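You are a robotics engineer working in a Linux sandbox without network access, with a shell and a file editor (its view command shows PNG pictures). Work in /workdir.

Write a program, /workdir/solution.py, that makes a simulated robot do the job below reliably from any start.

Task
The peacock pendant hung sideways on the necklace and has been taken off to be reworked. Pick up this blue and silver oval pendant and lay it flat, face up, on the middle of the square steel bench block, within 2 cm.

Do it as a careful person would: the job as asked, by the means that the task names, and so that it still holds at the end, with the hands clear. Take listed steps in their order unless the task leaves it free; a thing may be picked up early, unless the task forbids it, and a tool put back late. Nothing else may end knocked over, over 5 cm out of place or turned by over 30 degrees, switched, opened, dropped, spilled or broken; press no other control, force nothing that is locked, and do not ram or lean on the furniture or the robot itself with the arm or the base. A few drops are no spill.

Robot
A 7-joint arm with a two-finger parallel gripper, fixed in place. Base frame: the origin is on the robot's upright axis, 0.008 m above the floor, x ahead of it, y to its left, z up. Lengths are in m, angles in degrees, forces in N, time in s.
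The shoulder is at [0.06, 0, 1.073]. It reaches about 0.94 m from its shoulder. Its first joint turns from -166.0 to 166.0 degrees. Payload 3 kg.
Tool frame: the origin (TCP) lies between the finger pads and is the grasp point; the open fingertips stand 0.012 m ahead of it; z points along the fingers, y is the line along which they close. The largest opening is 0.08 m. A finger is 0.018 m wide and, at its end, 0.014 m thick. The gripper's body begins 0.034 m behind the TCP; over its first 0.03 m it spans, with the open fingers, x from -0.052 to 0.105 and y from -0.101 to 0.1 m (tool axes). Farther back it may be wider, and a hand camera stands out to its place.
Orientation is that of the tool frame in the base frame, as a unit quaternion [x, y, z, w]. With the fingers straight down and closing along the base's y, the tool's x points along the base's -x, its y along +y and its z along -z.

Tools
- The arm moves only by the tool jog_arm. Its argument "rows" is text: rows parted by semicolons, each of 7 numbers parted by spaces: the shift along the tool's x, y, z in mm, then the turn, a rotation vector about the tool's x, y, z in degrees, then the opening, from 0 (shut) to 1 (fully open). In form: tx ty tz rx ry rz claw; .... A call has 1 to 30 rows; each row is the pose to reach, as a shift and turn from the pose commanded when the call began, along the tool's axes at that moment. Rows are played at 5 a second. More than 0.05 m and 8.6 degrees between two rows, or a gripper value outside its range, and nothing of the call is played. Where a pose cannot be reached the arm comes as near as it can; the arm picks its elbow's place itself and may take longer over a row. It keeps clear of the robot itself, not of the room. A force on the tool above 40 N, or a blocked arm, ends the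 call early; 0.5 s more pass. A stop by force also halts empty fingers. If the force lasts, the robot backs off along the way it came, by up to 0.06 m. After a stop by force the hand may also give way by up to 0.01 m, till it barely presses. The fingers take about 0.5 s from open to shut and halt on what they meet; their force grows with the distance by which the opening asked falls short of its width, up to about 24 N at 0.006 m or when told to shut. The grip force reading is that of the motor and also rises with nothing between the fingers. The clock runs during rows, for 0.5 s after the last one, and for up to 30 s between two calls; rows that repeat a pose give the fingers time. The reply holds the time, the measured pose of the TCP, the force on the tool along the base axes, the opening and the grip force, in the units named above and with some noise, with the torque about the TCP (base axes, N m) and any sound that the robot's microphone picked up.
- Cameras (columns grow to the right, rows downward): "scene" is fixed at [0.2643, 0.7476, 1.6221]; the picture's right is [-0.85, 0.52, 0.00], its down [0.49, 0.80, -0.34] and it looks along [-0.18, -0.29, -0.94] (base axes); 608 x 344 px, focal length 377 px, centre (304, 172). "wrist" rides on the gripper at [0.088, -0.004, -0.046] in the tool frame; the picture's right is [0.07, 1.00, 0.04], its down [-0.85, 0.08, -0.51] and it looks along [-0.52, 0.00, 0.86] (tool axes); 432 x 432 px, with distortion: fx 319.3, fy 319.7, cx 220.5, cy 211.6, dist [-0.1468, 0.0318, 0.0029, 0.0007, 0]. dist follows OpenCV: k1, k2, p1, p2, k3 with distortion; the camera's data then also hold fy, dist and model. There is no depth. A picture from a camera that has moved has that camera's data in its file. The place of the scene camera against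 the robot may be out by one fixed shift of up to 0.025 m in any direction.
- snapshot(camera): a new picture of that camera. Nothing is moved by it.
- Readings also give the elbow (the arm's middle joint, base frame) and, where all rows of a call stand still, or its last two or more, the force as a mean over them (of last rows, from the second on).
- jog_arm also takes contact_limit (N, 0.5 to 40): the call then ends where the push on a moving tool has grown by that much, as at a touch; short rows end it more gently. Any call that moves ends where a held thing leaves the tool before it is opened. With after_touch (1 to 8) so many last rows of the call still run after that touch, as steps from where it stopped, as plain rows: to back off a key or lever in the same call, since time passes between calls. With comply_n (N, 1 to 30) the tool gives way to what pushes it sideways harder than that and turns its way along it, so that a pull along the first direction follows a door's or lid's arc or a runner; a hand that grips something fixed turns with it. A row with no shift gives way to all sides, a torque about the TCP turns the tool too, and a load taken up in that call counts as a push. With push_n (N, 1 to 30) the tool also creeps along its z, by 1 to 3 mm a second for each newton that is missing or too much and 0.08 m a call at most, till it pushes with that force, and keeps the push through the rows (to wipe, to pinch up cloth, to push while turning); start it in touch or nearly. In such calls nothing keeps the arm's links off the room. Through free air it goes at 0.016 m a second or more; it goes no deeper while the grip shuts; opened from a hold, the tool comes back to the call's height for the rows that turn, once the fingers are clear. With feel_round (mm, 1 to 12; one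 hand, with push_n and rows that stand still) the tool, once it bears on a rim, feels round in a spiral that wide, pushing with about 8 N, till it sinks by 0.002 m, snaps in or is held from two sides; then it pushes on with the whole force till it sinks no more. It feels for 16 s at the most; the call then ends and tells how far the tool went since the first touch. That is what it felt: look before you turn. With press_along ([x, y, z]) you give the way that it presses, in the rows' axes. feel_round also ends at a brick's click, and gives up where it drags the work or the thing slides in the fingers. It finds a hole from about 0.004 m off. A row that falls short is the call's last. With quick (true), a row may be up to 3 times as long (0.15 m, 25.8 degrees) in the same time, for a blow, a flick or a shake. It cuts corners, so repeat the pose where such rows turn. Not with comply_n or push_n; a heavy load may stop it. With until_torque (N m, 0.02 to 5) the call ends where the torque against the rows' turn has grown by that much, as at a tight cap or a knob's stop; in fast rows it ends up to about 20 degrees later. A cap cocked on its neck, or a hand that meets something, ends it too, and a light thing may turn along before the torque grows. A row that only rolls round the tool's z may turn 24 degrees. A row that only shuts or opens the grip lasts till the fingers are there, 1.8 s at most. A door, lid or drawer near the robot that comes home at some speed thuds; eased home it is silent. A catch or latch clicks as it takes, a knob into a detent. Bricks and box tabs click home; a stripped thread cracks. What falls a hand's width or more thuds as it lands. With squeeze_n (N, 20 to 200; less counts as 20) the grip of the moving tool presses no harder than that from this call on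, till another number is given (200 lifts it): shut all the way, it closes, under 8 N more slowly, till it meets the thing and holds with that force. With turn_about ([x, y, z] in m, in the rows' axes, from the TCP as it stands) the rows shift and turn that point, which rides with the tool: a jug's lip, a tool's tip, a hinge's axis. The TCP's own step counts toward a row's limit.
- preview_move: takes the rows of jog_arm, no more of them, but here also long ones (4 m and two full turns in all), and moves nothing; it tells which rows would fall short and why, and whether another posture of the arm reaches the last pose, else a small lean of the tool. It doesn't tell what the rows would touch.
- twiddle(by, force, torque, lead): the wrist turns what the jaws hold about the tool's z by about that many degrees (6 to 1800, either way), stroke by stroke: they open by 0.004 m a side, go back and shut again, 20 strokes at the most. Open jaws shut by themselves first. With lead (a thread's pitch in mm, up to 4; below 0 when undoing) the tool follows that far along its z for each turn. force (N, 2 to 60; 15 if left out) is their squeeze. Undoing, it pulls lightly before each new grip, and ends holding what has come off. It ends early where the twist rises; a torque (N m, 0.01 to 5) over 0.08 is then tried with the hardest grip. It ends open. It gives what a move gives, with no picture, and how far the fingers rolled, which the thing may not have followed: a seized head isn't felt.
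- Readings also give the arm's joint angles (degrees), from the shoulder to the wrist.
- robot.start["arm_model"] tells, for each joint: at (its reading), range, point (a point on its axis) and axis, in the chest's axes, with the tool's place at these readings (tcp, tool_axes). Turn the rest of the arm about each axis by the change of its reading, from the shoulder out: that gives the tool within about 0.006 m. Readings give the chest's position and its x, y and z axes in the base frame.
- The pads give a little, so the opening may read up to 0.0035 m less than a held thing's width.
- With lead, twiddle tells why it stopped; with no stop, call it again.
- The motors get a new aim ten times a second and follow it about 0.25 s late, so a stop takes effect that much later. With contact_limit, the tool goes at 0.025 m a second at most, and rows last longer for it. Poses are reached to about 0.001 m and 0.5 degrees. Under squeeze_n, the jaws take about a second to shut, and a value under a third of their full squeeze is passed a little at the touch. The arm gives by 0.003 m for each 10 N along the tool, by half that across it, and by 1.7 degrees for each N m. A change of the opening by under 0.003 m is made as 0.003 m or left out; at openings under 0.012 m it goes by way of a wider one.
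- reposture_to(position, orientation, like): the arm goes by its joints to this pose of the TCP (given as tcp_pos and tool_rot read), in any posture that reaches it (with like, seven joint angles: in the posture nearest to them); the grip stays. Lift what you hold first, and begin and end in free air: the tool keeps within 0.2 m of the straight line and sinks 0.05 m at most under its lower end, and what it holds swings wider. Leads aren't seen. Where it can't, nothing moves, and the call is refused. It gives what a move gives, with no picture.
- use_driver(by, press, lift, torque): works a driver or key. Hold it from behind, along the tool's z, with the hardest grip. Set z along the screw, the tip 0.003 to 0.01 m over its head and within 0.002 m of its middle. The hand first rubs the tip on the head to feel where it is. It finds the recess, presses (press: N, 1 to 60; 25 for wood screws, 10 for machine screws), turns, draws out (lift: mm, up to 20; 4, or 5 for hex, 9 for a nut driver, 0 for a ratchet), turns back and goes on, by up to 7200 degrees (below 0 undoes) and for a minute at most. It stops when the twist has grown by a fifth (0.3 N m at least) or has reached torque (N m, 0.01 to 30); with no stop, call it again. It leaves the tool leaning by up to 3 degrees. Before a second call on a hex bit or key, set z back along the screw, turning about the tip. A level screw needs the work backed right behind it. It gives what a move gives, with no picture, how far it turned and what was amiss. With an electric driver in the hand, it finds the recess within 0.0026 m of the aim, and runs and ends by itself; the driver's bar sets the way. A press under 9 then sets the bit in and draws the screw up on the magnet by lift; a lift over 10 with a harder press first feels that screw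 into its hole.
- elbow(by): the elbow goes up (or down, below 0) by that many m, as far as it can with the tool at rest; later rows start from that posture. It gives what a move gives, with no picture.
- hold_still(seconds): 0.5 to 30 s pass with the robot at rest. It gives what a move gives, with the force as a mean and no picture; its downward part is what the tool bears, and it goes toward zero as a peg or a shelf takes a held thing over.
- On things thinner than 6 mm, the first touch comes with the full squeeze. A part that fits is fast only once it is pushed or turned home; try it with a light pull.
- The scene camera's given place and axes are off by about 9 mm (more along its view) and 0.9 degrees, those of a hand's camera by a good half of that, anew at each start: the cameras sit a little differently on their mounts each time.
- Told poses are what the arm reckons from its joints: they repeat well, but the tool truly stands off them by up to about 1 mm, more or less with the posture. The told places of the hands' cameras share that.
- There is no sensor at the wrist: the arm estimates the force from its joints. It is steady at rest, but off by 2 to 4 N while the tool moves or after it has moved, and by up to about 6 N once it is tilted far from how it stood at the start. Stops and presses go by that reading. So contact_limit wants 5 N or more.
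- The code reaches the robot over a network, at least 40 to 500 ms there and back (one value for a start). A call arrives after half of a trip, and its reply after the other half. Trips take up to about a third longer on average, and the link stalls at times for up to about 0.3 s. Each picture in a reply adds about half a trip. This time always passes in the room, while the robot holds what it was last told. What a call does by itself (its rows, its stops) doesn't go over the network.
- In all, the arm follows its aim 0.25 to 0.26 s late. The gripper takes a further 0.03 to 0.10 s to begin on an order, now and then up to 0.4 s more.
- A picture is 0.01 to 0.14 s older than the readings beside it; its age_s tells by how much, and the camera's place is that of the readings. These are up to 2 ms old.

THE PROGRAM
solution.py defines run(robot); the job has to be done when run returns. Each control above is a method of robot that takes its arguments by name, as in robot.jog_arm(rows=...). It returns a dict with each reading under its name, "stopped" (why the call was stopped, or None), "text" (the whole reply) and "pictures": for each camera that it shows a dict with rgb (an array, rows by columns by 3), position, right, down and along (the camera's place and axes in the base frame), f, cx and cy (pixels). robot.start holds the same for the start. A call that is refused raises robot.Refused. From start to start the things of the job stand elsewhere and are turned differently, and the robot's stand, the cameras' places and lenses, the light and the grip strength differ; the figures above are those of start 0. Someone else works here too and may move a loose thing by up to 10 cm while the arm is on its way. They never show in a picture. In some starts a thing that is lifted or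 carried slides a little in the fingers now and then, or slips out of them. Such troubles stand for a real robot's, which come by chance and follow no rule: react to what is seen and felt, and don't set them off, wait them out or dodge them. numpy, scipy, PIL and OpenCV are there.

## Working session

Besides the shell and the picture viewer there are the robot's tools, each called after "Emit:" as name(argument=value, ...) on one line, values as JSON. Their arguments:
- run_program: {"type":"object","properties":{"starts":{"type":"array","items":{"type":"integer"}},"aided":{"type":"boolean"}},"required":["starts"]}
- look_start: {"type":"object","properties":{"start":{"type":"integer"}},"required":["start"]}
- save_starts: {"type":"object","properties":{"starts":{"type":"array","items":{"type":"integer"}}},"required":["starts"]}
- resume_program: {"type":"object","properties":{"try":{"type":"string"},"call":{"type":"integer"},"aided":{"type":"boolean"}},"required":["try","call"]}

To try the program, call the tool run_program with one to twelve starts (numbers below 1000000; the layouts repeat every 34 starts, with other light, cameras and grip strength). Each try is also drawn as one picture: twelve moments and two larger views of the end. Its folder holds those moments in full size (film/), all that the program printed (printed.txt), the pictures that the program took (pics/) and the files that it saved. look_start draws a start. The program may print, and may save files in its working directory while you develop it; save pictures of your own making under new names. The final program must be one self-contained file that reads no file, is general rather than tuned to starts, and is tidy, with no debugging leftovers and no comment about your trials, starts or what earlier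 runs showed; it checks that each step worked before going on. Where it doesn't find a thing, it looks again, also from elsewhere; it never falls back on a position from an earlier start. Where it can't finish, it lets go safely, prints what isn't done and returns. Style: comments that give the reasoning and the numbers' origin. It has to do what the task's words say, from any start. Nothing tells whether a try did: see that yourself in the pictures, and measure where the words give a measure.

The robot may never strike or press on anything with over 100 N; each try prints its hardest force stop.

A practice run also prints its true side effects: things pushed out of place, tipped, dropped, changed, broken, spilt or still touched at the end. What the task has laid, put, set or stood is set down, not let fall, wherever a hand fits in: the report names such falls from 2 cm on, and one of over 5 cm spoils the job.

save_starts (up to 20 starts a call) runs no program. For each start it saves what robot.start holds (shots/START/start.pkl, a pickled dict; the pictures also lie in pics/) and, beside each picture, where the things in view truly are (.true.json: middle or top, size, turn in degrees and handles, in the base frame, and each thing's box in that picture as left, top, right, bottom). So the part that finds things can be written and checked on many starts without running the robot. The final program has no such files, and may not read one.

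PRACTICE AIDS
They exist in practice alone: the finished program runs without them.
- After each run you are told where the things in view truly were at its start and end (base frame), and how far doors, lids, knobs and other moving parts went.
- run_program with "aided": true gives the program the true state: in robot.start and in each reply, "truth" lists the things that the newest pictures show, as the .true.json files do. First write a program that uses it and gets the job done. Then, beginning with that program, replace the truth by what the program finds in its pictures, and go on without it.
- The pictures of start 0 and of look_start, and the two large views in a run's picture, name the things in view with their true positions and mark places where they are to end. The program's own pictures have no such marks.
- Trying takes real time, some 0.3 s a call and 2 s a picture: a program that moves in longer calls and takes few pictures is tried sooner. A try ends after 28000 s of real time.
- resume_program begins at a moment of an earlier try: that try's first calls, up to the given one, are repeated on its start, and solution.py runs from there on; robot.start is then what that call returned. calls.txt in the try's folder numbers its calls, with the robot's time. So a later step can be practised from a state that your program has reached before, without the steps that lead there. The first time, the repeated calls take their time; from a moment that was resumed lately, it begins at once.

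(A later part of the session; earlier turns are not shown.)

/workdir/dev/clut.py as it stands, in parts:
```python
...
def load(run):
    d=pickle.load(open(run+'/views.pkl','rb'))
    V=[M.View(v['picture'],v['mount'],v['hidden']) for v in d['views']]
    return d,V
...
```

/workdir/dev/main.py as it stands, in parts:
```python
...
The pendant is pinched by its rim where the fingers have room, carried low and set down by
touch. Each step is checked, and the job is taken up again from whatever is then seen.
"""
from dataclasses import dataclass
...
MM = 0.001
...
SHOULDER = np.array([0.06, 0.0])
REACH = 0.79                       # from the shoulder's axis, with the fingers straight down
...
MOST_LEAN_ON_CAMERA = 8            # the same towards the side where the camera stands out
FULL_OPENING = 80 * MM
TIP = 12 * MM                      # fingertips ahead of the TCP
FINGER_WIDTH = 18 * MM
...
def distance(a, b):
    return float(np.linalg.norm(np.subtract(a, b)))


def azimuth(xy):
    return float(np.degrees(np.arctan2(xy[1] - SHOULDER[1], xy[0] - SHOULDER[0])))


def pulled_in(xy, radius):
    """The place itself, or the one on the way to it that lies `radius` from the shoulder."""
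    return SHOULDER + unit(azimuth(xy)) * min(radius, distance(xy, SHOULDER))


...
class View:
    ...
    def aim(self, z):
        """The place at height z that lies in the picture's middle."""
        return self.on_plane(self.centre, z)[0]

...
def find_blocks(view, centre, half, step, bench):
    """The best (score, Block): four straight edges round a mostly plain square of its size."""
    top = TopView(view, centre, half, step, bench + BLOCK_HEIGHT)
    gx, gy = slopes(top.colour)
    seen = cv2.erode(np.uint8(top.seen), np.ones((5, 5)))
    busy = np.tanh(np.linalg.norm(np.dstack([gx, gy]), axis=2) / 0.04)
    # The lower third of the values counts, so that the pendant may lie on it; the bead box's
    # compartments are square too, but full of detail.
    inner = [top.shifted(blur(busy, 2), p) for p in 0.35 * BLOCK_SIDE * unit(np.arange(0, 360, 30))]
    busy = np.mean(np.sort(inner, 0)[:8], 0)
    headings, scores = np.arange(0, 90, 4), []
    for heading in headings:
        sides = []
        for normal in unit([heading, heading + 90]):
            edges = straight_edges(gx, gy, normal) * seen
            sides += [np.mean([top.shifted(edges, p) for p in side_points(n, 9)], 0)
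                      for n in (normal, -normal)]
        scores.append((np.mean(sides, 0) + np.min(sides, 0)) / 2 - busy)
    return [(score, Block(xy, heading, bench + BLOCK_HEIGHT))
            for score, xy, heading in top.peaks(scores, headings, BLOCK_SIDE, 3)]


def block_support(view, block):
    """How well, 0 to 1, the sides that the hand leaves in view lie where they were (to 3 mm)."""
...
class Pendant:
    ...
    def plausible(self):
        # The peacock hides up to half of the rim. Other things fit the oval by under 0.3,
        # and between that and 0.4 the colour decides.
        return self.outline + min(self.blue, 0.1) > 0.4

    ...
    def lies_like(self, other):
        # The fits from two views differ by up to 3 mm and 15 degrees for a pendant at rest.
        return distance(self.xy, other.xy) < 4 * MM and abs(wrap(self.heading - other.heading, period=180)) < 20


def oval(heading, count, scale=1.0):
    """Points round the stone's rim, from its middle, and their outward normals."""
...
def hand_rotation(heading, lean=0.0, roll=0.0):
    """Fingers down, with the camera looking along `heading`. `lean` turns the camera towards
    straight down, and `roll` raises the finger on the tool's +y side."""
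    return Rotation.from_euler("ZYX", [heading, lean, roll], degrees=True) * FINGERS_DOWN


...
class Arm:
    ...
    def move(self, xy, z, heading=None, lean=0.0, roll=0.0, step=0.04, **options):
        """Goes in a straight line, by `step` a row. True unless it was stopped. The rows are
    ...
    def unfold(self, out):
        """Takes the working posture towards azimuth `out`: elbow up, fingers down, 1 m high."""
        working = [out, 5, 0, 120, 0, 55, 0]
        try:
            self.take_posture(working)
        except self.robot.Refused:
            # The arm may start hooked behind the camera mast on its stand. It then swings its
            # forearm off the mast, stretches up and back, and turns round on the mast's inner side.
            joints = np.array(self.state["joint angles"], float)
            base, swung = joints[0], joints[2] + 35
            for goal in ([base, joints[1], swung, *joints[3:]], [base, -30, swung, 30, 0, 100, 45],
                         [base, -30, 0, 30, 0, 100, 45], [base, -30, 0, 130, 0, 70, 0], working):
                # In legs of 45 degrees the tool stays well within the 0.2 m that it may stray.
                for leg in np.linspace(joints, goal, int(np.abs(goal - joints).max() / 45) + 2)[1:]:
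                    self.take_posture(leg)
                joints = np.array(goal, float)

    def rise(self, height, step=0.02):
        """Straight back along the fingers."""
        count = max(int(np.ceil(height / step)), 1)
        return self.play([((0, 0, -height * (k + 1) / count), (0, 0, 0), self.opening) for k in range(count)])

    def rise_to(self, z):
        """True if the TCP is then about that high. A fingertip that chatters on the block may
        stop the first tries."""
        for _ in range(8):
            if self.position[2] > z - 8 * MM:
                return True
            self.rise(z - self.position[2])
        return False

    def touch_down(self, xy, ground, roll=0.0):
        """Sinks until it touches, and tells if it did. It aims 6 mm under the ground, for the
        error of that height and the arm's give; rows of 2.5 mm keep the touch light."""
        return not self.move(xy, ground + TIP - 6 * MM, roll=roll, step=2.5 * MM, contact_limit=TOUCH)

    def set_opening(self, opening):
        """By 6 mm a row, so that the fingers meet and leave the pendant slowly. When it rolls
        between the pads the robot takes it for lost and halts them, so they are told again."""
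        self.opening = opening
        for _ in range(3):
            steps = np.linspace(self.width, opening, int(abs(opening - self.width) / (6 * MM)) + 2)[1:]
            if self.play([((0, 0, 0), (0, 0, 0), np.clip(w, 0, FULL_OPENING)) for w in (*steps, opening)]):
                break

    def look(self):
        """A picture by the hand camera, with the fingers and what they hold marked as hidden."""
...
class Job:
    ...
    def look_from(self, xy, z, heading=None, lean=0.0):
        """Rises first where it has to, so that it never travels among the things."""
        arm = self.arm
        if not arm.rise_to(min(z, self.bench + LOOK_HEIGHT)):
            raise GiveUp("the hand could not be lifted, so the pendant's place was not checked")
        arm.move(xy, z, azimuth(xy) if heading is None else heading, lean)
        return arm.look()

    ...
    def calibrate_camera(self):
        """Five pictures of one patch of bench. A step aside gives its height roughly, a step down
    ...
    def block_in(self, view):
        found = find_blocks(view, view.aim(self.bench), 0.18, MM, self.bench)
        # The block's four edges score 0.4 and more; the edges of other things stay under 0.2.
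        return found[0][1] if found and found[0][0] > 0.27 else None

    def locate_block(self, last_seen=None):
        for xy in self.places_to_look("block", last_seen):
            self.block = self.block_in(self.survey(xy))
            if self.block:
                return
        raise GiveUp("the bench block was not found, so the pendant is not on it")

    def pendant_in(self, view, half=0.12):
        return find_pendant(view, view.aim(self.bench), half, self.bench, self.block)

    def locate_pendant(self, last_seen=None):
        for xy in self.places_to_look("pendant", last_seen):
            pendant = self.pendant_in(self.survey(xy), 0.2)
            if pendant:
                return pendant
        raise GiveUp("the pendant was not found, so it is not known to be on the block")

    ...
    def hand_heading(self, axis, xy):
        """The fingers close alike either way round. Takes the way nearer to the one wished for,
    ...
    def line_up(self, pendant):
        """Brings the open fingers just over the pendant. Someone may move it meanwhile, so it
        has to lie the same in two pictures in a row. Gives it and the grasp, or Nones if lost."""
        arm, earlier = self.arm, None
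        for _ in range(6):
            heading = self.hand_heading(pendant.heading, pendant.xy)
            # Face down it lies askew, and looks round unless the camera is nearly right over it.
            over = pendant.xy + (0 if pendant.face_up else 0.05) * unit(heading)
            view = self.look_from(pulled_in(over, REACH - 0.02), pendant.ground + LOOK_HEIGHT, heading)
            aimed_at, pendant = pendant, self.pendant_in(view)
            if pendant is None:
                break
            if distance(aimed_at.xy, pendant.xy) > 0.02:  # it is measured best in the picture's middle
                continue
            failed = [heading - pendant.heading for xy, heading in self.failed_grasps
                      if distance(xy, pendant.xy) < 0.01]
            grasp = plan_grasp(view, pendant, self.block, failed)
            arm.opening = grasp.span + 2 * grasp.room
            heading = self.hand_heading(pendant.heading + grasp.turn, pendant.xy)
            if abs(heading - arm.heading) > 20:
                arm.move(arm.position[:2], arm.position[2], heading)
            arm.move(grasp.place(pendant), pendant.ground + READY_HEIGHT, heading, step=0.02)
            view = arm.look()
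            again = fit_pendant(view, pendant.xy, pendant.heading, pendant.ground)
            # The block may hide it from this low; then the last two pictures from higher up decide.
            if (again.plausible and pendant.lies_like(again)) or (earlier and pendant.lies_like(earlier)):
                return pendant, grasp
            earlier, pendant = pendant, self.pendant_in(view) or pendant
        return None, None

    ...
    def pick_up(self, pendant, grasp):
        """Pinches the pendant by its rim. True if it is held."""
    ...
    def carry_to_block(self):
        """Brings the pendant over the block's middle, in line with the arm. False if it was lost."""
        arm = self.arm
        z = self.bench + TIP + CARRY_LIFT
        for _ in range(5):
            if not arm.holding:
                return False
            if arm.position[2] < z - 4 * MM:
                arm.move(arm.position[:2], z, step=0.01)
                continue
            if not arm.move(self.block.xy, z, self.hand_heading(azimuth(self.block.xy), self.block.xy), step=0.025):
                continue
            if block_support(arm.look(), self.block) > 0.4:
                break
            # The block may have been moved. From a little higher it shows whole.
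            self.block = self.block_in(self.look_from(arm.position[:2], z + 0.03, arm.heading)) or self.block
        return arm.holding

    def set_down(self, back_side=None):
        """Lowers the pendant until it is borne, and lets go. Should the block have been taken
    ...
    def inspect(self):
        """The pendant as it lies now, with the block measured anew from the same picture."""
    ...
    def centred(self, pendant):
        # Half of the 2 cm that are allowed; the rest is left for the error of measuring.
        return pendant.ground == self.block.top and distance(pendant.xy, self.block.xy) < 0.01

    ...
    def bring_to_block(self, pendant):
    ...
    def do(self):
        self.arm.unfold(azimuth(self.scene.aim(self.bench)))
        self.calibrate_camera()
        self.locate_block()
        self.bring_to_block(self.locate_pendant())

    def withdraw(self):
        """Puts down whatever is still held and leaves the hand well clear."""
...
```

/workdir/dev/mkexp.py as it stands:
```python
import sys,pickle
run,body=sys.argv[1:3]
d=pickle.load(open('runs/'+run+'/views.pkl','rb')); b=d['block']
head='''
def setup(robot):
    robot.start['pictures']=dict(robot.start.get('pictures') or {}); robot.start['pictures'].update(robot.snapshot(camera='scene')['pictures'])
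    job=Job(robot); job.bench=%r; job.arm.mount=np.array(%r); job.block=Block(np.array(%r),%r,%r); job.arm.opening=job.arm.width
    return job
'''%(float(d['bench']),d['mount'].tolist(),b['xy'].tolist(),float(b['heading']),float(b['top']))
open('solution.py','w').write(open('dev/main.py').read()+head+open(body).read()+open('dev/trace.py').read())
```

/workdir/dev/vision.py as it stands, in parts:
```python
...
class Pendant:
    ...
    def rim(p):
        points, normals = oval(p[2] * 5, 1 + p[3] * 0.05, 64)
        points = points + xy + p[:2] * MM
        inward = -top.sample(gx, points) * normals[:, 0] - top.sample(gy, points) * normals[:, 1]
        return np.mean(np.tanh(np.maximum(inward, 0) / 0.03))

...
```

Emit:
run_program(starts=[13,15,16,17], aided=true)

```text
start 13: the program ran to its end; ended at 921 s after 530 calls; force stops 2, the hardest at 40 N; side effects: none; picture: runs/039_start13/film.png
truly, at the start (base frame, m): peacock pendant middle [0.294, 0.568, 0.768], turned -170.0 degrees; bench block face top [0.365, 0.701, 0.782], turned -40.0 degrees
truly, at the end (base frame, m): peacock pendant middle [0.36, 0.701, 0.787], turned 156.0 degrees; bench block face top [0.36, 0.701, 0.782], turned -40.0 degrees; flat-nose pliers handle middle [0.429, 0.532, 0.767], turned to -0.0 degrees (shut 17.0, open 0.0); steel bench block middle [0.36, 0.701, 0.772], turned -34.0 degrees; turquoise bead middle [0.436, 0.64, 0.767], turned -32.0 degrees; flat-nose pliers middle [0.467, 0.534, 0.767], turned 80.0 degrees; copper disc middle [0.267, 0.732, 0.763], turned 6.0 degrees; copper disc middle [0.3, 0.76, 0.763], turned 1.0 degrees; copper disc middle [0.327, 0.784, 0.763], turned -91.0 degrees; carnelian bead middle [0.469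, 0.717, 0.767], turned -49.0 degrees; digital caliper middle [0.43, 0.824, 0.767], turned -26.0 degrees; caliper slide middle [0.411, 0.848, 0.769], slid to 0.022 (shut 0.0, open 0.1); stone bead link middle [0.63, 0.681, 0.771], turned -78.0 degrees; stone bead link middle [0.646, 0.682, 0.771], turned -103.0 degrees; turquoise bead middle [0.668, 0.698, 0.772], turned 6.0 degrees; chasing hammer middle [0.274, 0.893, 0.775], turned 51.0 degrees
truly, parts that move: flat-nose pliers handle turns from 17 (shut) to 0 (open) degrees: -0 at the start, -0 to -0 on the way, -0 at the end; caliper slide slides from 0 (shut) to 100 (open) mm: 22 at the start, 22 to 22 on the way, 22 at the end; chain-nose pliers handle turns from 17 (shut) to 0 (open) degrees: -0 at the start, -0 to -0 on the way, -0 at the end; white task lamp switch turns from 0 (shut) to 60 (open) degrees: 60 at the start, 60 to 60 on the way, 60 at the end
0 ([7.0, 63.0], 'z4 tilt 167') seen DOWN -> ([5.0, 1.0], 'z24 tilt 0') 146s
1 ([29.0, -52.0], 'z4 tilt 167') seen DOWN -> ([-0.0, 2.0], 'z24 tilt 0') 67s
2 ([2.0, 17.0], 'z24 tilt 0') seen up -> ([-2.0, -0.0], 'z24 tilt 0') 33s
3 ([86.0, 26.0], 'z4 tilt 167') seen DOWN -> ([-4.0, -0.0], 'z24 tilt 0') 56s
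4 ([-20.0, 28.0], 'z24 tilt 0') seen up -> ([-1.0, -1.0], 'z24 tilt 0') 35s
5 ([11.0, 17.0], 'z24 tilt 0') seen up -> ([0.0, 1.0], 'z24 tilt 0') 32s
6 ([-12.0, -17.0], 'z24 tilt 0') seen up -> ([-0.0, 1.0], 'z24 tilt 0') 35s
7 ([54.0, -74.0], 'z5 tilt 0') seen up -> ([-4.0, -2.0], 'z24 tilt 0') 38s
8 ([-46.0, 4.0], 'z13 tilt 41') seen None -> ([3.0, -0.0], 'z24 tilt 0') 114s
9 ([-7.0, -23.0], 'z24 tilt 0') seen up -> ([0.0, 0.0], 'z24 tilt 0') 34s

start 15: the program ran to its end; ended at 350 s after 308 calls; force stops 1, the hardest at 40 N; side effects: none; picture: runs/039_start15/film.png
truly, at the start (base frame, m): peacock pendant middle [0.18, 0.553, 0.773], turned 39.0 degrees; bench block face top [0.376, 0.667, 0.786], turned -48.0 degrees
truly, at the end (base frame, m): peacock pendant middle [0.358, 0.685, 0.792], turned -33.0 degrees; bench block face top [0.375, 0.667, 0.786], turned -48.0 degrees; copper disc middle [0.415, 0.729, 0.768], turned -87.0 degrees; steel bench block middle [0.375, 0.667, 0.777], turned -42.0 degrees; copper disc middle [0.335, 0.77, 0.768], turned -89.0 degrees; carnelian bead middle [0.437, 0.702, 0.771], turned -18.0 degrees; digital caliper middle [0.429, 0.818, 0.772], turned -92.0 degrees; caliper slide middle [0.443, 0.846, 0.774], slid to 0.022 (shut 0.0, open 0.1); chasing hammer middle [0.277, 0.808, 0.78], turned 60.0 degrees; large jump ring end middle [0.563, 0.761, 0.772], turned to 0.0 degrees (shut 0.0, open 35.0); large jump ring middle [0.567, 0.758, 0.772], turned -120.0 degrees; flat-nose pliers handle middle [0.511, 0.572, 0.772], turned to -0.0 degrees (shut 17.0, open 0.0); large jump ring middle [0.58, 0.763, 0.772], turned 158.0 degrees; large jump ring end middle [0.582, 0.767,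 0.772], turned to 0.0 degrees (shut 0.0, open 35.0); howlite bead middle [0.602, 0.776, 0.775], turned -67.0 degrees; flat-nose pliers middle [0.547, 0.567, 0.772], turned 69.0 degrees
truly, parts that move: flat-nose pliers handle turns from 17 (shut) to 0 (open) degrees: -0 at the start, -0 to -0 on the way, -0 at the end; chain-nose pliers handle turns from 17 (shut) to 0 (open) degrees: -0 at the start, -0 to -0 on the way, -0 at the end; caliper slide slides from 0 (shut) to 100 (open) mm: 22 at the start, 22 to 22 on the way, 22 at the end; large jump ring end turns from 0 (shut) to 35 (open) degrees: 0 at the start, 0 to 0 on the way, 0 at the end; large jump ring end turns from 0 (shut) to 35 (open) degrees: 0 at the start, 0 to 0 on the way, 0 at the end; large jump ring end turns from 0 (shut) to 35 (open) degrees: -0 at the start, -0 to -0 on the way, -0 at the end; large jump ring end turns from 0 (shut) to 35 (open) degrees: 0 at the start, 0 to 0 on the way, 0 at the end; large jump ring end turns from 0 (shut) to 35 (open) degrees: 0 at the start, 0 to 0 on the way, 0 at the end
0 ([82.0, -33.0], 'z4 tilt 167') seen DOWN -> ([-4.0, -2.0], 'z25 tilt 0') 69s
1 ([66.0, -4.0], 'z7 tilt 5') seen up -> ([2.0, 1.0], 'z25 tilt 0') 32s
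2 ([-21.0, 24.0], 'z25 tilt 0') seen up -> ([3.0, 4.0], 'z25 tilt 0') 28s
3 ([1.0, 25.0], 'z25 tilt 0') seen up GIVEUP the pendant could not be laid face up on the block's middle

start 16: the program ran to its end; ended at 575 s after 387 calls; force stops 0; side effects: pendant tipped; pendant doesn't lie flat; picture: runs/039_start16/film.png
truly, at the start (base frame, m): peacock pendant middle [0.394, 0.417, 0.769], turned -180.0 degrees; bench block face top [0.266, 0.711, 0.782], turned -47.0 degrees; flat-nose pliers middle [0.387, 0.608, 0.768], turned 36.0 degrees; flat-nose pliers handle middle [0.359, 0.633, 0.768], turned to -0.0 degrees (shut 17.0, open 0.0); chain-nose pliers middle [0.562, 0.487, 0.768], turned -50.0 degrees
truly, at the end (base frame, m): peacock pendant middle [0.226, 0.683, 0.776], turned 113.0 degrees; bench block face top [0.263, 0.711, 0.782], turned -46.0 degrees; steel bench block middle [0.263, 0.711, 0.773], turned -40.0 degrees; flat-nose pliers handle middle [0.359, 0.633, 0.768], turned to -0.0 degrees (shut 17.0, open 0.0); flat-nose pliers middle [0.387, 0.608, 0.768], turned 36.0 degrees; turquoise bead middle [0.335, 0.698, 0.767], turned -22.0 degrees; copper disc middle [0.299, 0.776, 0.764], turned -68.0 degrees; copper disc middle [0.175, 0.796, 0.764], turned 3.0 degrees; carnelian bead middle [0.415, 0.69, 0.767], turned 4.0 degrees; copper disc middle [0.182, 0.831, 0.764], turned -37.0 degrees; howlite bead middle [0.452, 0.766, 0.771], turned -5.0 degrees; caliper slide middle [0.313, 0.873, 0.77], slid to 0.022 (shut 0.0, open 0.1); howlite bead middle [0.452, 0.784, 0.771], turned 136.0 degrees; digital caliper middle [0.341, 0.86, 0.768], turned -1.0 degrees; howlite bead middle [0.482, 0.763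, 0.771], turned 89.0 degrees; jasper bead middle [0.452, 0.805, 0.772], turned -5.0 degrees
truly, parts that move: flat-nose pliers handle turns from 17 (shut) to 0 (open) degrees: -0 at the start, -0 to -0 on the way, -0 at the end; chain-nose pliers handle turns from 17 (shut) to 0 (open) degrees: -0 at the start, -0 to -0 on the way, -0 at the end; caliper slide slides from 0 (shut) to 100 (open) mm: 22 at the start, 22 to 22 on the way, 22 at the end; bead box catch turns from 0 (shut) to 30 (open) degrees: -0 at the start, -0 to -0 on the way, -0 at the end; bead box lid turns from 0 (shut) to 105 (open) degrees: 93.4 at the start, 93.4 to 93.4 on the way, 93.4 at the end; white task lamp switch turns from 0 (shut) to 60 (open) degrees: 60 at the start, 60 to 60 on the way, 60 at the end; large jump ring end turns from 0 (shut) to 35 (open) degrees: 0 at the start, 0 to 0 on the way, 0 at the end; large jump ring end turns from 0 (shut) to 35 (open) degrees: -0 at the start, -0 to -0 on the way, -0 at the end
0 ([-69.0, 11.0], 'z4 tilt 167') seen DOWN -> ([-3.0, -4.0], 'z25 tilt 0') 67s
1 ([24.0, 62.0], 'z4 tilt 167') seen DOWN -> ([-2.0, -3.0], 'z25 tilt 0') 43s
2 ([18.0, -43.0], 'z4 tilt 167') seen DOWN -> ([1.0, 3.0], 'z25 tilt 0') 136s
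3 ([13.0, -7.0], 'z25 tilt 0') seen up -> ([-1.0, -0.0], 'z25 tilt 0') 26s
4 ([-92.0, 84.0], 'z6 tilt 0') seen up -> ([-0.0, -1.0], 'z25 tilt 0') 33s
5 ([48.0, 6.0], 'z4 tilt 167') seen DOWN -> ([2.0, -1.0], 'z25 tilt 0') 61s
GIVEUP the hand could not be lifted, so the pendant's place was not checked

start 17: the program ran to its end; ended at 997 s after 675 calls; force stops 2, the hardest at 40 N; side effects: none; picture: runs/039_start17/film.png
truly, at the start (base frame, m): peacock pendant middle [0.191, 0.363, 0.767], turned -70.0 degrees; bench block face top [0.291, 0.693, 0.781], turned -59.0 degrees; copper disc middle [0.147, 0.726, 0.762], turned -57.0 degrees; copper disc middle [0.18, 0.746, 0.762], turned -89.0 degrees
truly, at the end (base frame, m): peacock pendant middle [0.295, 0.691, 0.786], turned 162.0 degrees; bench block face top [0.293, 0.69, 0.781], turned -59.0 degrees; steel bench block middle [0.293, 0.69, 0.771], turned -53.0 degrees; turquoise bead middle [0.365, 0.644, 0.765], turned 11.0 degrees; flat-nose pliers middle [0.402, 0.518, 0.766], turned -6.0 degrees; flat-nose pliers handle middle [0.398, 0.555, 0.766], turned to -0.0 degrees (shut 17.0, open 0.0); carnelian bead middle [0.407, 0.634, 0.765], turned -17.0 degrees; copper disc middle [0.147, 0.726, 0.762], turned -57.0 degrees; copper disc middle [0.18, 0.746, 0.762], turned -89.0 degrees; copper disc middle [0.289, 0.777, 0.762], turned -21.0 degrees; digital caliper middle [0.363, 0.82, 0.766], turned -43.0 degrees; caliper slide middle [0.351, 0.848, 0.768], slid to 0.022 (shut 0.0, open 0.1); ear wire middle [0.533, 0.697, 0.766], turned -74.0 degrees; ear wire middle [0.523, 0.716, 0.766], turned -60.0 degrees; chasing hammer middle [0.116, 0.845, 0.774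], turned 33.0 degrees; tiger eye bead middle [0.552, 0.731, 0.771], turned -21.0 degrees
truly, parts that move: flat-nose pliers handle turns from 17 (shut) to 0 (open) degrees: -0 at the start, -0 to -0 on the way, -0 at the end; caliper slide slides from 0 (shut) to 100 (open) mm: 22 at the start, 22 to 22 on the way, 22 at the end; bead box lid turns from 0 (shut) to 105 (open) degrees: 105 at the start, 105 to 105 on the way, 105 at the end; bead box catch turns from 0 (shut) to 30 (open) degrees: -0 at the start, -0 to -0 on the way, -0 at the end; large jump ring end turns from 0 (shut) to 35 (open) degrees: 0 at the start, 0 to 0 on the way, 0 at the end; large jump ring end turns from 0 (shut) to 35 (open) degrees: 0 at the start, 0 to 0 on the way, 0 at the end; large jump ring end turns from 0 (shut) to 35 (open) degrees: 0 at the start, 0 to 0 on the way, 0 at the end; large jump ring end turns from 0 (shut) to 35 (open) degrees: -0 at the start, -0 to -0 on the way, -0 at the end
0 ([-73.0, 26.0], 'z5 tilt 167') seen DOWN -> ([-6.0, 4.0], 'z25 tilt 0') 80s
1 ([-8.0, 66.0], 'z5 tilt 167') seen DOWN -> ([1.0, 0.0], 'z25 tilt 0') 224s
2 ([15.0, 7.0], 'z25 tilt 0') seen up -> ([6.0, 2.0], 'z25 tilt 0') 29s
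3 ([19.0, -17.0], 'z25 tilt 0') seen up -> ([5.0, -2.0], 'z25 tilt 0') 31s
4 ([-63.0, 36.0], 'z5 tilt 167') seen DOWN -> ([-4.0, 0.0], 'z25 tilt 0') 64s
5 ([-70.0, 25.0], 'z5 tilt 167') seen DOWN -> ([-5.0, 1.0], 'z25 tilt 0') 69s
6 ([-6.0, 94.0], 'z5 tilt 167') seen DOWN -> ([-6.0, -5.0], 'z25 tilt 0') 43s
7 ([66.0, -25.0], 'z5 tilt 167') seen DOWN -> ([1.0, 0.0], 'z25 tilt 0') 104s
8 ([15.0, -21.0], 'z25 tilt 0') seen up -> ([4.0, 1.0], 'z25 tilt 0') 29s
9 ([7.0, 15.0], 'z25 tilt 0') seen up -> ([3.0, -1.0], 'z25 tilt 0') 29s
```

```bash
cd /workdir && python dev/summ.py 039 15 | grep "DROP 3" | cut -c1-500; tail -32 runs/039_start15/log.txt | grep play | cut -c1-150; echo; python dev/summ.py 039 16 | tail -1 | cut -c1-400; tail -22 runs/039_start16/log.txt | head -9 | cut -c1-150
```

```text
  DROP 3 REACH REACH REACH REACH V49:0.357,0.684,h58,o0.71,b0.50 REACH V50:0.357,0.684,h59,o0.71,b0.51 G(0,0,0.007) REACH REACH pick:False w0.0343 REACH V52:0.357,0.684,h57,o0.71,b0.51 REACH V53:0.357,0.684,h58,o0.72,b0.51 G(-20,0,0.007) REACH REACH REACH pick:False w0.0384 REACH V55:0.357,0.684,h58,o0.74,b0.51 REACH V56:0.357,0.684,h58,o0.70,b0.51 G(-30,0,0.007) REACH REACH REACH pick:False w0.0415 REACH V58:0.357,0.684,h57,o0.70,b0.50 REACH V59:0.357,0.684,h59,o0.70,b0.50 G(-30,0,0.007) REACH 
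play (3) -> True t337.1 [0.3726, 0.7227, 0.8568] h46 w0.0435 F[2.1, 0.0, -0.6]  REACH
play (5) -> True t338.4 [0.374, 0.725, 0.8564] h35 w0.0435 F[0.1, -0.6, -1.5]  REACH
play (4) -> True t339.3 [0.3743, 0.7249, 0.8553] h35 w0.0435 F[0.1, 0.2, -0.2]  REACH
play (17) -> True t340.7 [0.3738, 0.7236, 0.8517] h35 w0.0435 F[0.1, 0.9, -0.5]  REACH
play (3) -> True t341.9 [0.3736, 0.7238, 0.8557] h35 w0.0435 F[-1.1, 0.8, -0.8]  REACH
play (4) -> True t343.6 [0.3741, 0.7236, 0.8566] h35 w0.0435 F[0.4, -0.2, -1.3]  REACH
play (10) -> True t345.6 [0.3741, 0.7258, 0.8571] h63 w0.0435 F[0.5, 0.7, -0.9]  REACH
play (6) -> True t346.4 [0.3741, 0.7254, 0.8559] h63 w0.0435 F[0.0, -0.1, -0.7]  REACH
play (17) -> True t347.9 [0.3739, 0.7243, 0.8514] h63 w0.0435 F[0.0, 0.5, -0.5]  REACH
play (3) -> True t348.7 [0.3738, 0.7248, 0.8567] h63 w0.0435 F[-0.9, -0.7, -1.0]  REACH
play (7) -> True t350.4 [0.3738, 0.7238, 0.8569] h63 w0.0435 F[-0.1, 0.5, -1.0]  REACH

  DROP 6 REACH REACH REACH REACH REACH REACH REACH REACH
play (17) -> False t552.5 [0.2661, 0.7116, 0.7957] h-27 w0.0371 F[1.6, -0.8, 1.5] stopped in row 16: the force on the tool changed by as much  
play (1) -> True t553.3 [0.2662, 0.7115, 0.7957] h-27 w0.0371 F[1.5, 0.1, -0.3]  
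play (8) -> True t555.7 [0.2661, 0.7114, 0.7958] h-27 w0.0211 F[1.0, 0.7, -0.8]  
pick_up  -> True 
play (3) -> True t557.0 [0.266, 0.7117, 0.8102] h-27 w0.0211 F[1.7, 0.7, -1.8]  
play (15) -> True t560.7 [0.2628, 0.7101, 0.8105] h74 w0.0211 F[1.2, 0.2, -0.2]  
look  -> V90 
block_support (V90,Block([0.2627 0.7111],52,0.7823)) -> 0.9648 
carry_to_block  -> True 
```

```bash
cd /workdir && s() { python dev/summ.py 039 $1 | grep "DROP $2" | sed 's/,o0\.[0-9]*,b[01]\.[0-9]*//g; s/0\.\([0-9][0-9][0-9]\),/\1,/g; s/w0.0/w/g'; }; s 13 0; s 13 8; s 16 2; s 17 1; s 17 7; grep -c "stand_on_edge  -> None" runs/039*/log.txt;  grep -c "stand_on_edge  -> -\?1" runs/039*/log.txt
```

```text
  DROP 0 V15:318,744,h49 V16:319,744,h49 G(70,0,0.005) V17:316,746,h73 V18:319,745,h52 G(70,-002,0.007) pick:True w348 carry:T w348 set:N V21:368,702,h3 V22:369,701,h-6 G(0,0,0.007) pick:True w207 carry:T w207 set:N V25:365,698,h60 V26:365,699,h60 G(0,0,0.007) SLIP EDGE:None V28:343,647,h139 V29:344,647,h141 G(-60,0,0.007) pick:True w240 carry:T w240 set:N V32:366,706,h91 V33:366,706,h90 V34:366,706,h94 G(0,0,0.007) pick:True w202 carry:T w202 
  DROP 8 V104:NONE V105:336,671,h65 V106:336,670,h326 G(90,-004,0.007) V107:335,670,h326 V108:339,661,h183 G(60,004,0.007) V109:NONE V110:337,674,h20 G(20,-004,0.003) V111:338,669,h45 V112:341,675,h56 G(0,-004,0.003) V113:NONE V114:340,675,h68 G(0,-004,0.003) pick:False w275 V116:335,673,h68 V117:335,670,h326 G(90,-004,0.007) V118:335,670,h326 V119:338,662,h2 G(60,-004,0.007) V120:337,669,h326 V121:338,662,h182 G(60,004,0.007) pick:True w209 carry:T w209 set:N V124:364,703,h69 V125:364,703,h69 V126:364,703,h71 G(0,0,0.007) pick:True w205 carry:T w205 REACH 
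  DROP 2 V42:313,698,h64 V43:312,698,h63 G(80,-004,0.007) V44:311,699,h85 V45:312,699,h59 G(90,-004,0.007) pick:True w355 carry:T w355 set:N V48:269,716,h-8 V49:270,714,h161 G(0,0,0.007) pick:True w211 carry:T w211 set:N V52:266,710,h68 V53:266,710,h66 G(0,0,0.007) EDGE:-1 carry:T w101 LAY set:N V56:262,716,h-15 V57:262,716,h-14 V58:263,716,h-14 G(0,0,0.007) pick:True w211 carry:T w211 REACH REACH 
  DROP 1 V31:246,741,h41 V32:247,741,h38 G(-60,0,0.007) V33:249,739,h16 V34:246,741,h33 G(-50,0,0.007) SLIP pick:True w101 carry:T w101 SLIP LAY set:N V38:366,723,h135 V39:364,722,h152 G(0,0,0.007) pick:True w203 carry:T w203 set:N V42:290,692,h80 V43:290,692,h80 G(0,0,0.007) SLIP EDGE:-1 carry:T w103 SLIP LAY set:N V46:316,688,h158 V47:314,689,h155 G(0,0,0.007) V48:318,687,h154 V49:314,689,h154 G(0,0,0.007) pick:True w205 SLIP carry:F w000 V51:301,701,h81 V52:301,700,h85 G(0,0,0.007) pick:True w209 carry:T w209 set:N V55:291,690,h65 V56:290,690,h64 G(0,0,0.007) EDGE:None V58:269,629,h160 V59:271,628,h151 G(-50,0,0.007) V60:NONE V61:199,658,h150 V62:199,658,h146 G(0,0,0.007) pick:True w205 carry:T w202 set:N V65:291,692,h69 V66:291,692,h68 V67:290,692,h68 G(0,0,0.007) pick:True w207 carry:T w207 REACH 
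  DROP 7 V126:360,708,h128 V127:358,711,h126 G(0,0,0.003) pick:True w203 carry:T w203 set:N V130:291,691,h75 V131:291,690,h76 G(0,0,0.007) EDGE:-1 carry:T w101 LAY set:N V134:282,689,h-12 V135:282,689,h-10 G(0,0,0.007) pick:True w203 carry:T w203 set:N V138:294,690,h71 V139:294,690,h70 V140:293,690,h70 G(0,0,0.007) pick:True w207 carry:T w207 REACH 
runs/039_start13/log.txt:1
runs/039_start15/log.txt:0
runs/039_start16/log.txt:0
runs/039_start17/log.txt:1
runs/039_start13/log.txt:0
runs/039_start15/log.txt:0
runs/039_start16/log.txt:2
runs/039_start17/log.txt:5
```

```bash
cd /workdir && python - <<'E'
import pickle
d=pickle.load(open('/workdir/runs/039_start15/views.pkl','rb'))
for i in (48,49,50,51,70): s=d['views'][i]['state']; print(i,s['time'],s['tcp_pos'],s['joint angles'])
print(s['text'][-700:])
E
grep -B5 -A4 "DROP 3" runs/039_start15/log.txt | cut -c1-120;  grep -B4 -A3 "DROP 6" runs/039_start16/log.txt | cut -c1-120; tail -14 runs/039_start16/calls.txt | head -7;  python dev/summ.py 039 13 | grep "DROP 0" | cut -c330-700
```

```text
48 252.7 [0.3766, 0.666, 0.8147] [62.4, 52.5, 2.9, 76.6, -2.9, 51.4, 1.2]
49 261.2 [0.3569, 0.6905, 0.8699] [68.5, 85.0, -5.5, 6.6, 0.6, 100.3, 2.1]
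50 263.1 [0.357, 0.6904, 0.8697] [68.5, 85.0, -5.5, 6.7, 0.5, 100.3, 2.0]
51 264.3 [0.3575, 0.6911, 0.8687] [68.5, 85.5, -5.5, 5.9, 0.6, 100.1, 2.6]
70 303.4 [0.3693, 0.7158, 0.8547] [70.5, 90.4, -89.3, 6.2, 88.5, 93.9, 6.3]
time: 303.4
tcp_pos: [0.3693, 0.7158, 0.8547]
tool_rot: [-0.484, 0.874, -0.029, -0.026]
ft_force: [0.0, 0.6, 0.0]
wrist_torque: [-0.01, 0.08, 0.12]
gripper_width: 0.0405
gripper_force: 0.0
joint angles: [70.5, 90.4, -89.3, 6.2, 88.5, 93.9, 6.3]
elbow: [0.2429, 0.2698, 1.07]
out of reach, approached as far as the arm can: row 1 (row 1: joint 4 at its end (1 is at the shoulder); short by 0.024 m and 2.0 degrees)
joints allow a turn about the tool's z of: [110.0, -210.0]
chest position: [0.0002, -0.0001, 1.0729]
chest axes: [[1.0, 0.0, 0.0], [0.0, 1.0, 0.0], [0.0, 0.0, 1.0]]
stops so far: 1, the hardest at 40 N
block_support (V48,Block([0.3762 0.6663],48,0.7862)) -> 0.8239 
carry_to_block  -> True 
play (5) -> True t254.3 [0.3582, 0.6847, 0.8171] h65 w0.0204 F[0.0, -0.9, -0.5]  REACH
play (2) -> True t255.5 [0.3584, 0.6848, 0.8175] h65 w0.0343 F[-0.6, -1.3, -0.7]  
play (1) -> True t256.4 [0.3577, 0.6859, 0.827] h65 w0.0343 F[0.1, -0.5, -0.2]  REACH
DROP 3
play (2) -> True t257.2 [0.3565, 0.686, 0.8339] h65 w0.0343 F[0.4, -1.2, -0.2]  REACH
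play (2) -> True t258.3 [0.3561, 0.687, 0.8405] h65 w0.0343 F[0.2, -1.5, -0.7]  REACH
play (1) -> True t259.1 [0.355, 0.6872, 0.8477] h65 w0.0343 F[1.1, -0.7, -0.8]  REACH
play (1) -> True t260.1 [0.3539, 0.6875, 0.857] h65 w0.0343 F[1.2, 0.1, -0.8]  
carry_to_block  -> True 
play (5) -> True t563.3 [0.2337, 0.6912, 0.8163] h74 w0.0211 F[0.3, 0.9, -1.0]  
play (2) -> True t564.8 [0.2344, 0.6913, 0.8163] h74 w0.0339 F[0.2, 0.4, -0.7]  
play (1) -> True t565.6 [0.2344, 0.6912, 0.8162] h74 w0.0339 F[0.0, 0.5, -0.7]  REACH
DROP 6
play (2) -> True t566.6 [0.2342, 0.6911, 0.8191] h74 w0.0339 F[0.4, 1.2, -1.5]  REACH
play (2) -> True t567.5 [0.2345, 0.6919, 0.8224] h74 w0.0339 F[0.9, 0.6, -0.7]  REACH
play (2) -> True t568.3 [0.2344, 0.6916, 0.8256] h74 w0.0339 F[0.7, 0.7, -1.9]  REACH
374 560.7 s jog_arm
375 560.8 s snapshot
376 563.3 s jog_arm
377 564.8 s jog_arm
378 565.6 s jog_arm
379 566.6 s jog_arm
380 567.5 s jog_arm
:0.365,0.698,h60,o0.83,b0.98 V26:0.365,0.699,h60,o0.82,b0.98 G(0,0,0.007) SLIP EDGE:None V28:0.343,0.647,h139,o0.68,b0.27 V29:0.344,0.647,h141,o0.57,b0.40 G(-60,0,0.007) pick:True w0.0240 carry:T w0.0240 set:N V32:0.366,0.706,h91,o0.60,b0.37 V33:0.366,0.706,h90,o0.60,b0.37 V34:0.366,0.706,h94,o0.57,b0.41 G(0,0,0.007) pick:True w0.0202 carry:T w0.0202 
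```

```bash
cd /workdir && python - <<'E'
s=open('dev/main.py').read()
def rep(a,b):
    global s
    assert s.count(a)==1,(s.count(a),a)
    s=s.replace(a,b)
i=s.index('    def rise_to(self, z):'); j=s.index('    def touch_down(')
s=s[:i]+'''    def rise_to(self, z):
        """True if the TCP is then at least about that high. A fingertip that chatters on the
        block may stop the first tries."""
        for _ in range(8):
            if self.position[2] < z - 8 * MM:
                self.rise(z - self.position[2])
            self.free_elbow(z)
            if self.position[2] > z - 8 * MM:
                return True
        return False

    def free_elbow(self, z):
        """At the end of its reach the elbow may pass through straight, and rows don't bring it
        back. It is then bent again by the joints, with the hand a little nearer and over z."""
        joints = self.state["joint angles"]
        if joints[3] < STRAIGHT_ELBOW:
            xy = pulled_in(self.position[:2], min(distance(self.position[:2], SHOULDER), REACH) - 0.02)
            self.state = self.robot.reposture_to(
                position=[*xy.tolist(), float(max(z, self.position[2])) + 0.01],
                orientation=hand_rotation(self.heading).as_quat().tolist(),
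                like=[azimuth(xy), 50, 0, 80, 0, 50, float(azimuth(xy) - self.heading)])

'''+s[j:]
rep('''FULL_OPENING = 80 * MM
''','''STRAIGHT_ELBOW = 27                # degrees of the fourth joint, whose axis is set off by 8 cm
FULL_OPENING = 80 * MM
''')
rep('''                arm.move(arm.position[:2], z, step=0.01)
                continue
            if not arm.move(self.block.xy, z, self.hand_heading(azimuth(self.block.xy), self.block.xy), step=0.025):
                continue
''','''                arm.move(arm.position[:2], z, step=0.01)
            else:
                arm.move(self.block.xy, z, self.hand_heading(azimuth(self.block.xy), self.block.xy), step=0.025)
            arm.free_elbow(z)
            if not arm.holding or distance(arm.position, [*self.block.xy, z]) > 4 * MM:
                continue
''')
open('dev/main.py','w').write(s)
E
sed -n '/def carry_to_block/,/def set_down/p' dev/main.py
```

```text
    def carry_to_block(self):
        """Brings the pendant over the block's middle, in line with the arm. False if it was lost."""
        arm = self.arm
        z = self.bench + TIP + CARRY_LIFT
        for _ in range(5):
            if not arm.holding:
                return False
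            if arm.position[2] < z - 4 * MM:
                arm.move(arm.position[:2], z, step=0.01)
            else:
                arm.move(self.block.xy, z, self.hand_heading(azimuth(self.block.xy), self.block.xy), step=0.025)
            arm.free_elbow(z)
            if not arm.holding or distance(arm.position, [*self.block.xy, z]) > 4 * MM:
                continue
            if block_support(arm.look(), self.block) > 0.4:
                break
            # The block may have been moved. From a little higher it shows whole.
            self.block = self.block_in(self.look_from(arm.position[:2], z + 0.03, arm.heading)) or self.block
        return arm.holding

    def set_down(self, back_side=None):
```

```bash
cd /workdir && python - <<'E'
s=open('dev/main.py').read()
i=s.index('''        for _ in range(5):
            if not arm.holding:'''); j=s.index('    def set_down(')
s=s[:i]+'''        for _ in range(6):
            if not arm.holding:
                break
            if arm.position[2] < z - 4 * MM:
                arm.move(arm.position[:2], z, step=0.01)
                arm.free_elbow(z)
            elif arm.move(self.block.xy, z, self.hand_heading(azimuth(self.block.xy), self.block.xy), step=0.025):
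                if block_support(arm.look(), self.block) > 0.4:
                    break
                # The block may have been moved. From a little higher it shows whole.
                self.block = self.block_in(self.look_from(arm.position[:2], z + 0.03, arm.heading)) or self.block
        return arm.holding

'''+s[j:]
open('dev/main.py','w').write(s)
E
cat > dev/e22.py <<'E'
def run(robot):
    job=setup(robot); last=job.arm.position[:2]; print(job.arm.state['joint angles'])
    p=job.inspect(); print(job.arm.state['joint angles'])
    job.bring_to_block(p or job.locate_pendant(last)); job.withdraw()
E
python dev/mkexp.py 039_start16 dev/e22.py
```

```text
(no output)
```

Emit:
resume_program(try="039_start16", call=378)

```text
start 16: the program ran to its end; ended at 641 s after 44 calls; force stops 0; side effects: none; picture: runs/040_start16/film.png
truly, at the start (base frame, m): peacock pendant middle [0.394, 0.417, 0.769], turned -180.0 degrees; bench block face top [0.266, 0.711, 0.782], turned -47.0 degrees; flat-nose pliers middle [0.387, 0.608, 0.768], turned 36.0 degrees; flat-nose pliers handle middle [0.359, 0.633, 0.768], turned to -0.0 degrees (shut 17.0, open 0.0); chain-nose pliers middle [0.562, 0.487, 0.768], turned -50.0 degrees
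truly, at the end (base frame, m): peacock pendant middle [0.27, 0.705, 0.788], turned 63.0 degrees; bench block face top [0.263, 0.71, 0.782], turned -46.0 degrees; steel bench block middle [0.263, 0.71, 0.773], turned -40.0 degrees; flat-nose pliers handle middle [0.359, 0.633, 0.768], turned to -0.0 degrees (shut 17.0, open 0.0); flat-nose pliers middle [0.387, 0.608, 0.768], turned 36.0 degrees; turquoise bead middle [0.335, 0.698, 0.767], turned -22.0 degrees; copper disc middle [0.299, 0.776, 0.764], turned -68.0 degrees; carnelian bead middle [0.415, 0.69, 0.767], turned 4.0 degrees; copper disc middle [0.182, 0.831, 0.764], turned -37.0 degrees; howlite bead middle [0.452, 0.766, 0.771], turned -5.0 degrees; howlite bead middle [0.452, 0.784, 0.771], turned 136.0 degrees; caliper slide middle [0.313, 0.873, 0.77], slid to 0.022 (shut 0.0, open 0.1); jasper bead middle [0.452, 0.805, 0.772], turned -5.0 degrees; digital caliper middle [0.341, 0.86, 0.768], turned -1.0 degrees; tiger eye bead middle [0.5, 0.762, 0.773], turned 42.0 degrees; jasper bead middle [0.469, 0.802, 0.772], turned -177.0 degrees
truly, parts that move: flat-nose pliers handle turns from 17 (shut) to 0 (open) degrees: -0 at the start, -0 to -0 on the way, -0 at the end; chain-nose pliers handle turns from 17 (shut) to 0 (open) degrees: -0 at the start, -0 to -0 on the way, -0 at the end; caliper slide slides from 0 (shut) to 100 (open) mm: 22 at the start, 22 to 22 on the way, 22 at the end; bead box catch turns from 0 (shut) to 30 (open) degrees: -0 at the start, -0 to -0 on the way, -0 at the end; bead box lid turns from 0 (shut) to 105 (open) degrees: 93.4 at the start, 93.4 to 93.4 on the way, 93.4 at the end
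[70.4, 79.1, 19.5, 26.1, -17.4, 100.6, 5.0]
[84.1, 39.9, -10.4, 85.9, 8.1, 55.2, -2.8]
```

```bash
cd /workdir && python dev/summ.py 040; head -5 runs/040*/log.txt | cut -c1-120
```

```text
16 REACH V0:0.229,0.688,h322,o0.00,b0.00 V1:0.233,0.681,h120,o0.56,b0.29 G(-70,-0.004,0.005) V2:0.232,0.688,h58,o0.31,b0.18 V3:0.232,0.695,h80,o0.36,b0.42 G(-40,-0.004,0.007) V4:0.233,0.685,h322,o0.00,b0.00 V5:0.233,0.681,h116,o0.57,b0.32 G(-60,-0.004,0.007) V6:0.232,0.686,h322,o0.00,b0.00 V7:0.233,0.682,h118,o0.59,b0.31 G(-70,-0.004,0.007) pick:True w0.0105 carry:T w0.0105 LAY set:N V11:0.271,0.705,h153,o0.64,b0.28
play (2) -> True t566.8 [0.2343, 0.6912, 0.8194] h74 w0.0339 F[-0.7, 1.3, -0.6]  REACH
play (3) -> True t570.9 [0.2345, 0.6907, 0.9027] h74 w0.0339 F[0.8, 0.8, -1.9]  
look  -> V0 
block_in (,V0) -> Block([0.2648 0.7107],52,0.7823) 
pendant_in (,V0) -> Pendant([0.2294 0.6876],0.7633,322,0,0,0) 
```

```bash
cd /workdir && grep -h "^block_support" runs/0[0-4]*/log.txt | sed 's/.*-> //' | sort -n | awk '{a[NR]=$1} END{print NR; for(i=1;i<=14;i++) printf "%s ",a[i]; print ""}'; python - <<'E'
s=open('dev/main.py').read()
def rep(a,b):
    global s
    assert s.count(a)==1,(s.count(a),a)
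    s=s.replace(a,b)
rep('''        arm, earlier = self.arm, None
''','''        arm, earlier = self.arm, []
''')
rep('''            # The block may hide it from this low; then the last two pictures from higher up decide.
            if (again.plausible and pendant.lies_like(again)) or (earlier and pendant.lies_like(earlier)):
                return pendant, grasp
            earlier, pendant = pendant, self.pendant_in(view) or pendant
''','''            # The block may hide it from this low; then two of the pictures from higher up will do.
            if (again.plausible and pendant.lies_like(again)) or any(map(pendant.lies_like, earlier)):
                return pendant, grasp
            earlier.append(pendant)
            pendant = self.pendant_in(view) or pendant
''')
rep('''has to lie the same in two pictures in a row. Gives''','''has to lie the same in two pictures. Gives''')
rep('''touch. Each step is checked, and the job is taken up again from whatever is then seen.
''','''touch. Each step is checked, and the job is taken up again from whatever is then seen: a pendant
that was moved or has slipped is fetched again, and one that has landed face down is turned over.
''')
rep('''    # The lower third of the values counts, so that the pendant may lie on it; the bead box's
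    # compartments are square too, but full of detail.
''','''    # The bead box's compartments are square too, but full of detail. The busiest third of the
    # places is left out, so that the pendant may lie on the block.
''')
rep('''        # The peacock hides up to half of the rim. Other things fit the oval by under 0.3,
        # and between that and 0.4 the colour decides.
''','''        # The peacock hides up to half of the rim, while a straight or round edge follows less
        # than a third of the oval. In between, the colour decides.
''')
rep('''        # The fits from two views differ by up to 3 mm and 15 degrees for a pendant at rest.
''','''        # A slanted view shows the thick stone's side too, which shifts its outline by up to 3 mm
        # and turns so plump an oval by up to 15 degrees.
''')
rep('''        # The block's four edges score 0.4 and more; the edges of other things stay under 0.2.
''','''        # Two edges alone, as at some other thing's corner, can score no more than 0.25.
''')
rep('''# The arm may start hooked behind the camera mast on its stand.''','''# The arm may be hooked behind the camera mast on its stand.''')
open('dev/main.py','w').write(s)
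E
cat > dev/e23.py <<'E'
def run(robot):
    job=Job(robot); job.arm.unfold(azimuth(job.scene.aim(job.bench))); job.calibrate_camera(); job.locate_block()
    p=job.locate_pendant()
    for off in ((-0.03,-0.02),(-0.02,-0.09),(-0.06,-0.04)):
        true=job.block.xy; p,g=job.line_up(p); job.pick_up(p,g)
        job.block.xy=true+off; print('DROP',file=_LOG)
        if job.carry_to_block(): job.set_down()
        p=job.inspect(); print(off,'block err',np.round((job.block.xy-true)/MM),p and job.centred(p))
        if not (p and job.centred(p)): job.bring_to_block(p or job.locate_pendant(true+off)); p=job.inspect()
    job.withdraw()
E
cat dev/main.py dev/e23.py dev/trace.py > solution.py
```

```text
223
0 0 0 0 0.6445 0.7168 0.7417 0.7485 0.7572 0.7771 0.7781 0.8021 0.814 0.8239 
```

Emit:
run_program(starts=[18,19], aided=true)

```text
start 18: the program crashed; ended at 33 s after 23 calls; force stops 0; side effects: none; picture: runs/041_start18/film.png
truly, at the start (base frame, m): peacock pendant middle [0.301, 0.417, 0.758], turned -54.0 degrees; bench block face top [0.311, 0.696, 0.771], turned -21.0 degrees; copper disc middle [0.189, 0.67, 0.753], turned -19.0 degrees; turquoise bead middle [0.324, 0.587, 0.756], turned 51.0 degrees; steel bench block middle [0.311, 0.696, 0.762], turned -15.0 degrees; copper disc middle [0.222, 0.797, 0.753], turned -98.0 degrees; flat-nose pliers middle [0.457, 0.625, 0.757], turned -7.0 degrees; carnelian bead middle [0.382, 0.729, 0.756], turned -79.0 degrees; copper disc middle [0.33, 0.772, 0.753], turned -56.0 degrees; flat-nose pliers handle middle [0.453, 0.658, 0.757], turned to -0.0 degrees (shut 17.0, open 0.0); chasing hammer middle [0.14, 0.861, 0.765], turned 38.0 degrees; digital caliper middle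 [0.346, 0.865, 0.757], turned -60.0 degrees
truly, at the end (base frame, m): peacock pendant middle [0.216, 0.385, 0.758], turned -58.0 degrees; bench block face top [0.311, 0.696, 0.771], turned -21.0 degrees; turquoise bead middle [0.324, 0.587, 0.756], turned 51.0 degrees; flat-nose pliers middle [0.457, 0.625, 0.757], turned -7.0 degrees; chain-nose pliers middle [0.589, 0.411, 0.757], turned -20.0 degrees; copper disc middle [0.189, 0.67, 0.753], turned -19.0 degrees; steel bench block middle [0.311, 0.696, 0.762], turned -15.0 degrees; flat-nose pliers handle middle [0.453, 0.658, 0.757], turned to -0.0 degrees (shut 17.0, open 0.0); chain-nose pliers handle middle [0.594, 0.447, 0.757], turned to -0.0 degrees (shut 17.0, open 0.0); carnelian bead middle [0.382, 0.729, 0.756], turned -79.0 degrees; copper disc middle [0.33, 0.772, 0.753], turned -56.0 degrees; stone bead link middle [0.516, 0.74, 0.76], turned -62.0 degrees; copper disc middle [0.222, 0.797, 0.753], turned -98.0 degrees; stone bead link middle [0.531, 0.745, 0.76], turned -87.0 degrees; turquoise bead middle [0.568, 0.757, 0.761], turned 69.0 degrees; tiger eye bead middle [0.542, 0.784, 0.762], turned 69.0 degrees
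truly, parts that move: flat-nose pliers handle turns from 17 (shut) to 0 (open) degrees: -0 at the start, -0 to -0 on the way, -0 at the end; chain-nose pliers handle turns from 17 (shut) to 0 (open) degrees: -0 at the start, -0 to -0 on the way, -0 at the end; caliper slide slides from 0 (shut) to 100 (open) mm: 22 at the start, 22 to 22 on the way, 22 at the end
Traceback (most recent call last):
  File "solution.py", line 1066, in run
    try: _run(robot)
         ~~~~^^^^^^^
  File "solution.py", line 1029, in run
    true=job.block.xy; p,g=job.line_up(p); job.pick_up(p,g)
                                           ~~~~~~~~~~~^^^^^
  File "solution.py", line 1051, in g
    r=f(*a,**k); extra=''
  File "solution.py", line 873, in pick_up
    if self.feel_ground(grasp.place(pendant), pendant.ground):
                        ^^^^^^^^^^^
AttributeError: 'NoneType' object has no attribute 'place'

start 19: the program ran to its end; ended at 248 s after 209 calls; force stops 1, the hardest at 40 N; side effects: none; picture: runs/041_start19/film.png
truly, at the start (base frame, m): peacock pendant middle [0.1, 0.607, 0.76], turned 95.0 degrees; bench block face top [0.276, 0.702, 0.774], turned -52.0 degrees; copper disc middle [0.187, 0.711, 0.755], turned -57.0 degrees; copper disc middle [0.205, 0.738, 0.755], turned 13.0 degrees; steel bench block middle [0.276, 0.702, 0.764], turned -46.0 degrees
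truly, at the end (base frame, m): peacock pendant middle [0.274, 0.701, 0.779], turned 163.0 degrees; bench block face top [0.275, 0.7, 0.774], turned -51.0 degrees; steel bench block middle [0.275, 0.7, 0.764], turned -45.0 degrees; turquoise bead middle [0.378, 0.548, 0.759], turned 57.0 degrees; copper disc middle [0.187, 0.711, 0.755], turned -57.0 degrees; copper disc middle [0.205, 0.738, 0.755], turned 13.0 degrees; carnelian bead middle [0.393, 0.67, 0.759], turned -101.0 degrees; flat-nose pliers middle [0.477, 0.59, 0.759], turned -13.0 degrees; copper disc middle [0.263, 0.795, 0.755], turned -3.0 degrees; flat-nose pliers handle middle [0.478, 0.626, 0.759], turned to -0.0 degrees (shut 17.0, open 0.0); digital caliper middle [0.362, 0.821, 0.759], turned -58.0 degrees; caliper slide middle [0.357, 0.851, 0.761], slid to 0.022 (shut 0.0, open 0.1); chain-nose pliers middle [0.557, 0.461, 0.759], turned -57.0 degrees; stone bead link middle [0.52, 0.738, 0.763], turned -76.0 degrees; stone bead link middle [0.536, 0.739, 0.763], turned -101.0 degrees; chasing hammer middle [0.185, 0.887, 0.767], turned 33.0 degrees
truly, parts that move: flat-nose pliers handle turns from 17 (shut) to 0 (open) degrees: -0 at the start, -0 to -0 on the way, -0 at the end; caliper slide slides from 0 (shut) to 100 (open) mm: 22 at the start, 22 to 22 on the way, 22 at the end; chain-nose pliers handle turns from 17 (shut) to 0 (open) degrees: -0 at the start, -0 to -0 on the way, -0 at the end
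(-0.03, -0.02) block err [-0.  1.] False
(-0.02, -0.09) block err [-3. -3.] False
(-0.06, -0.04) block err [-0. -1.] False
```

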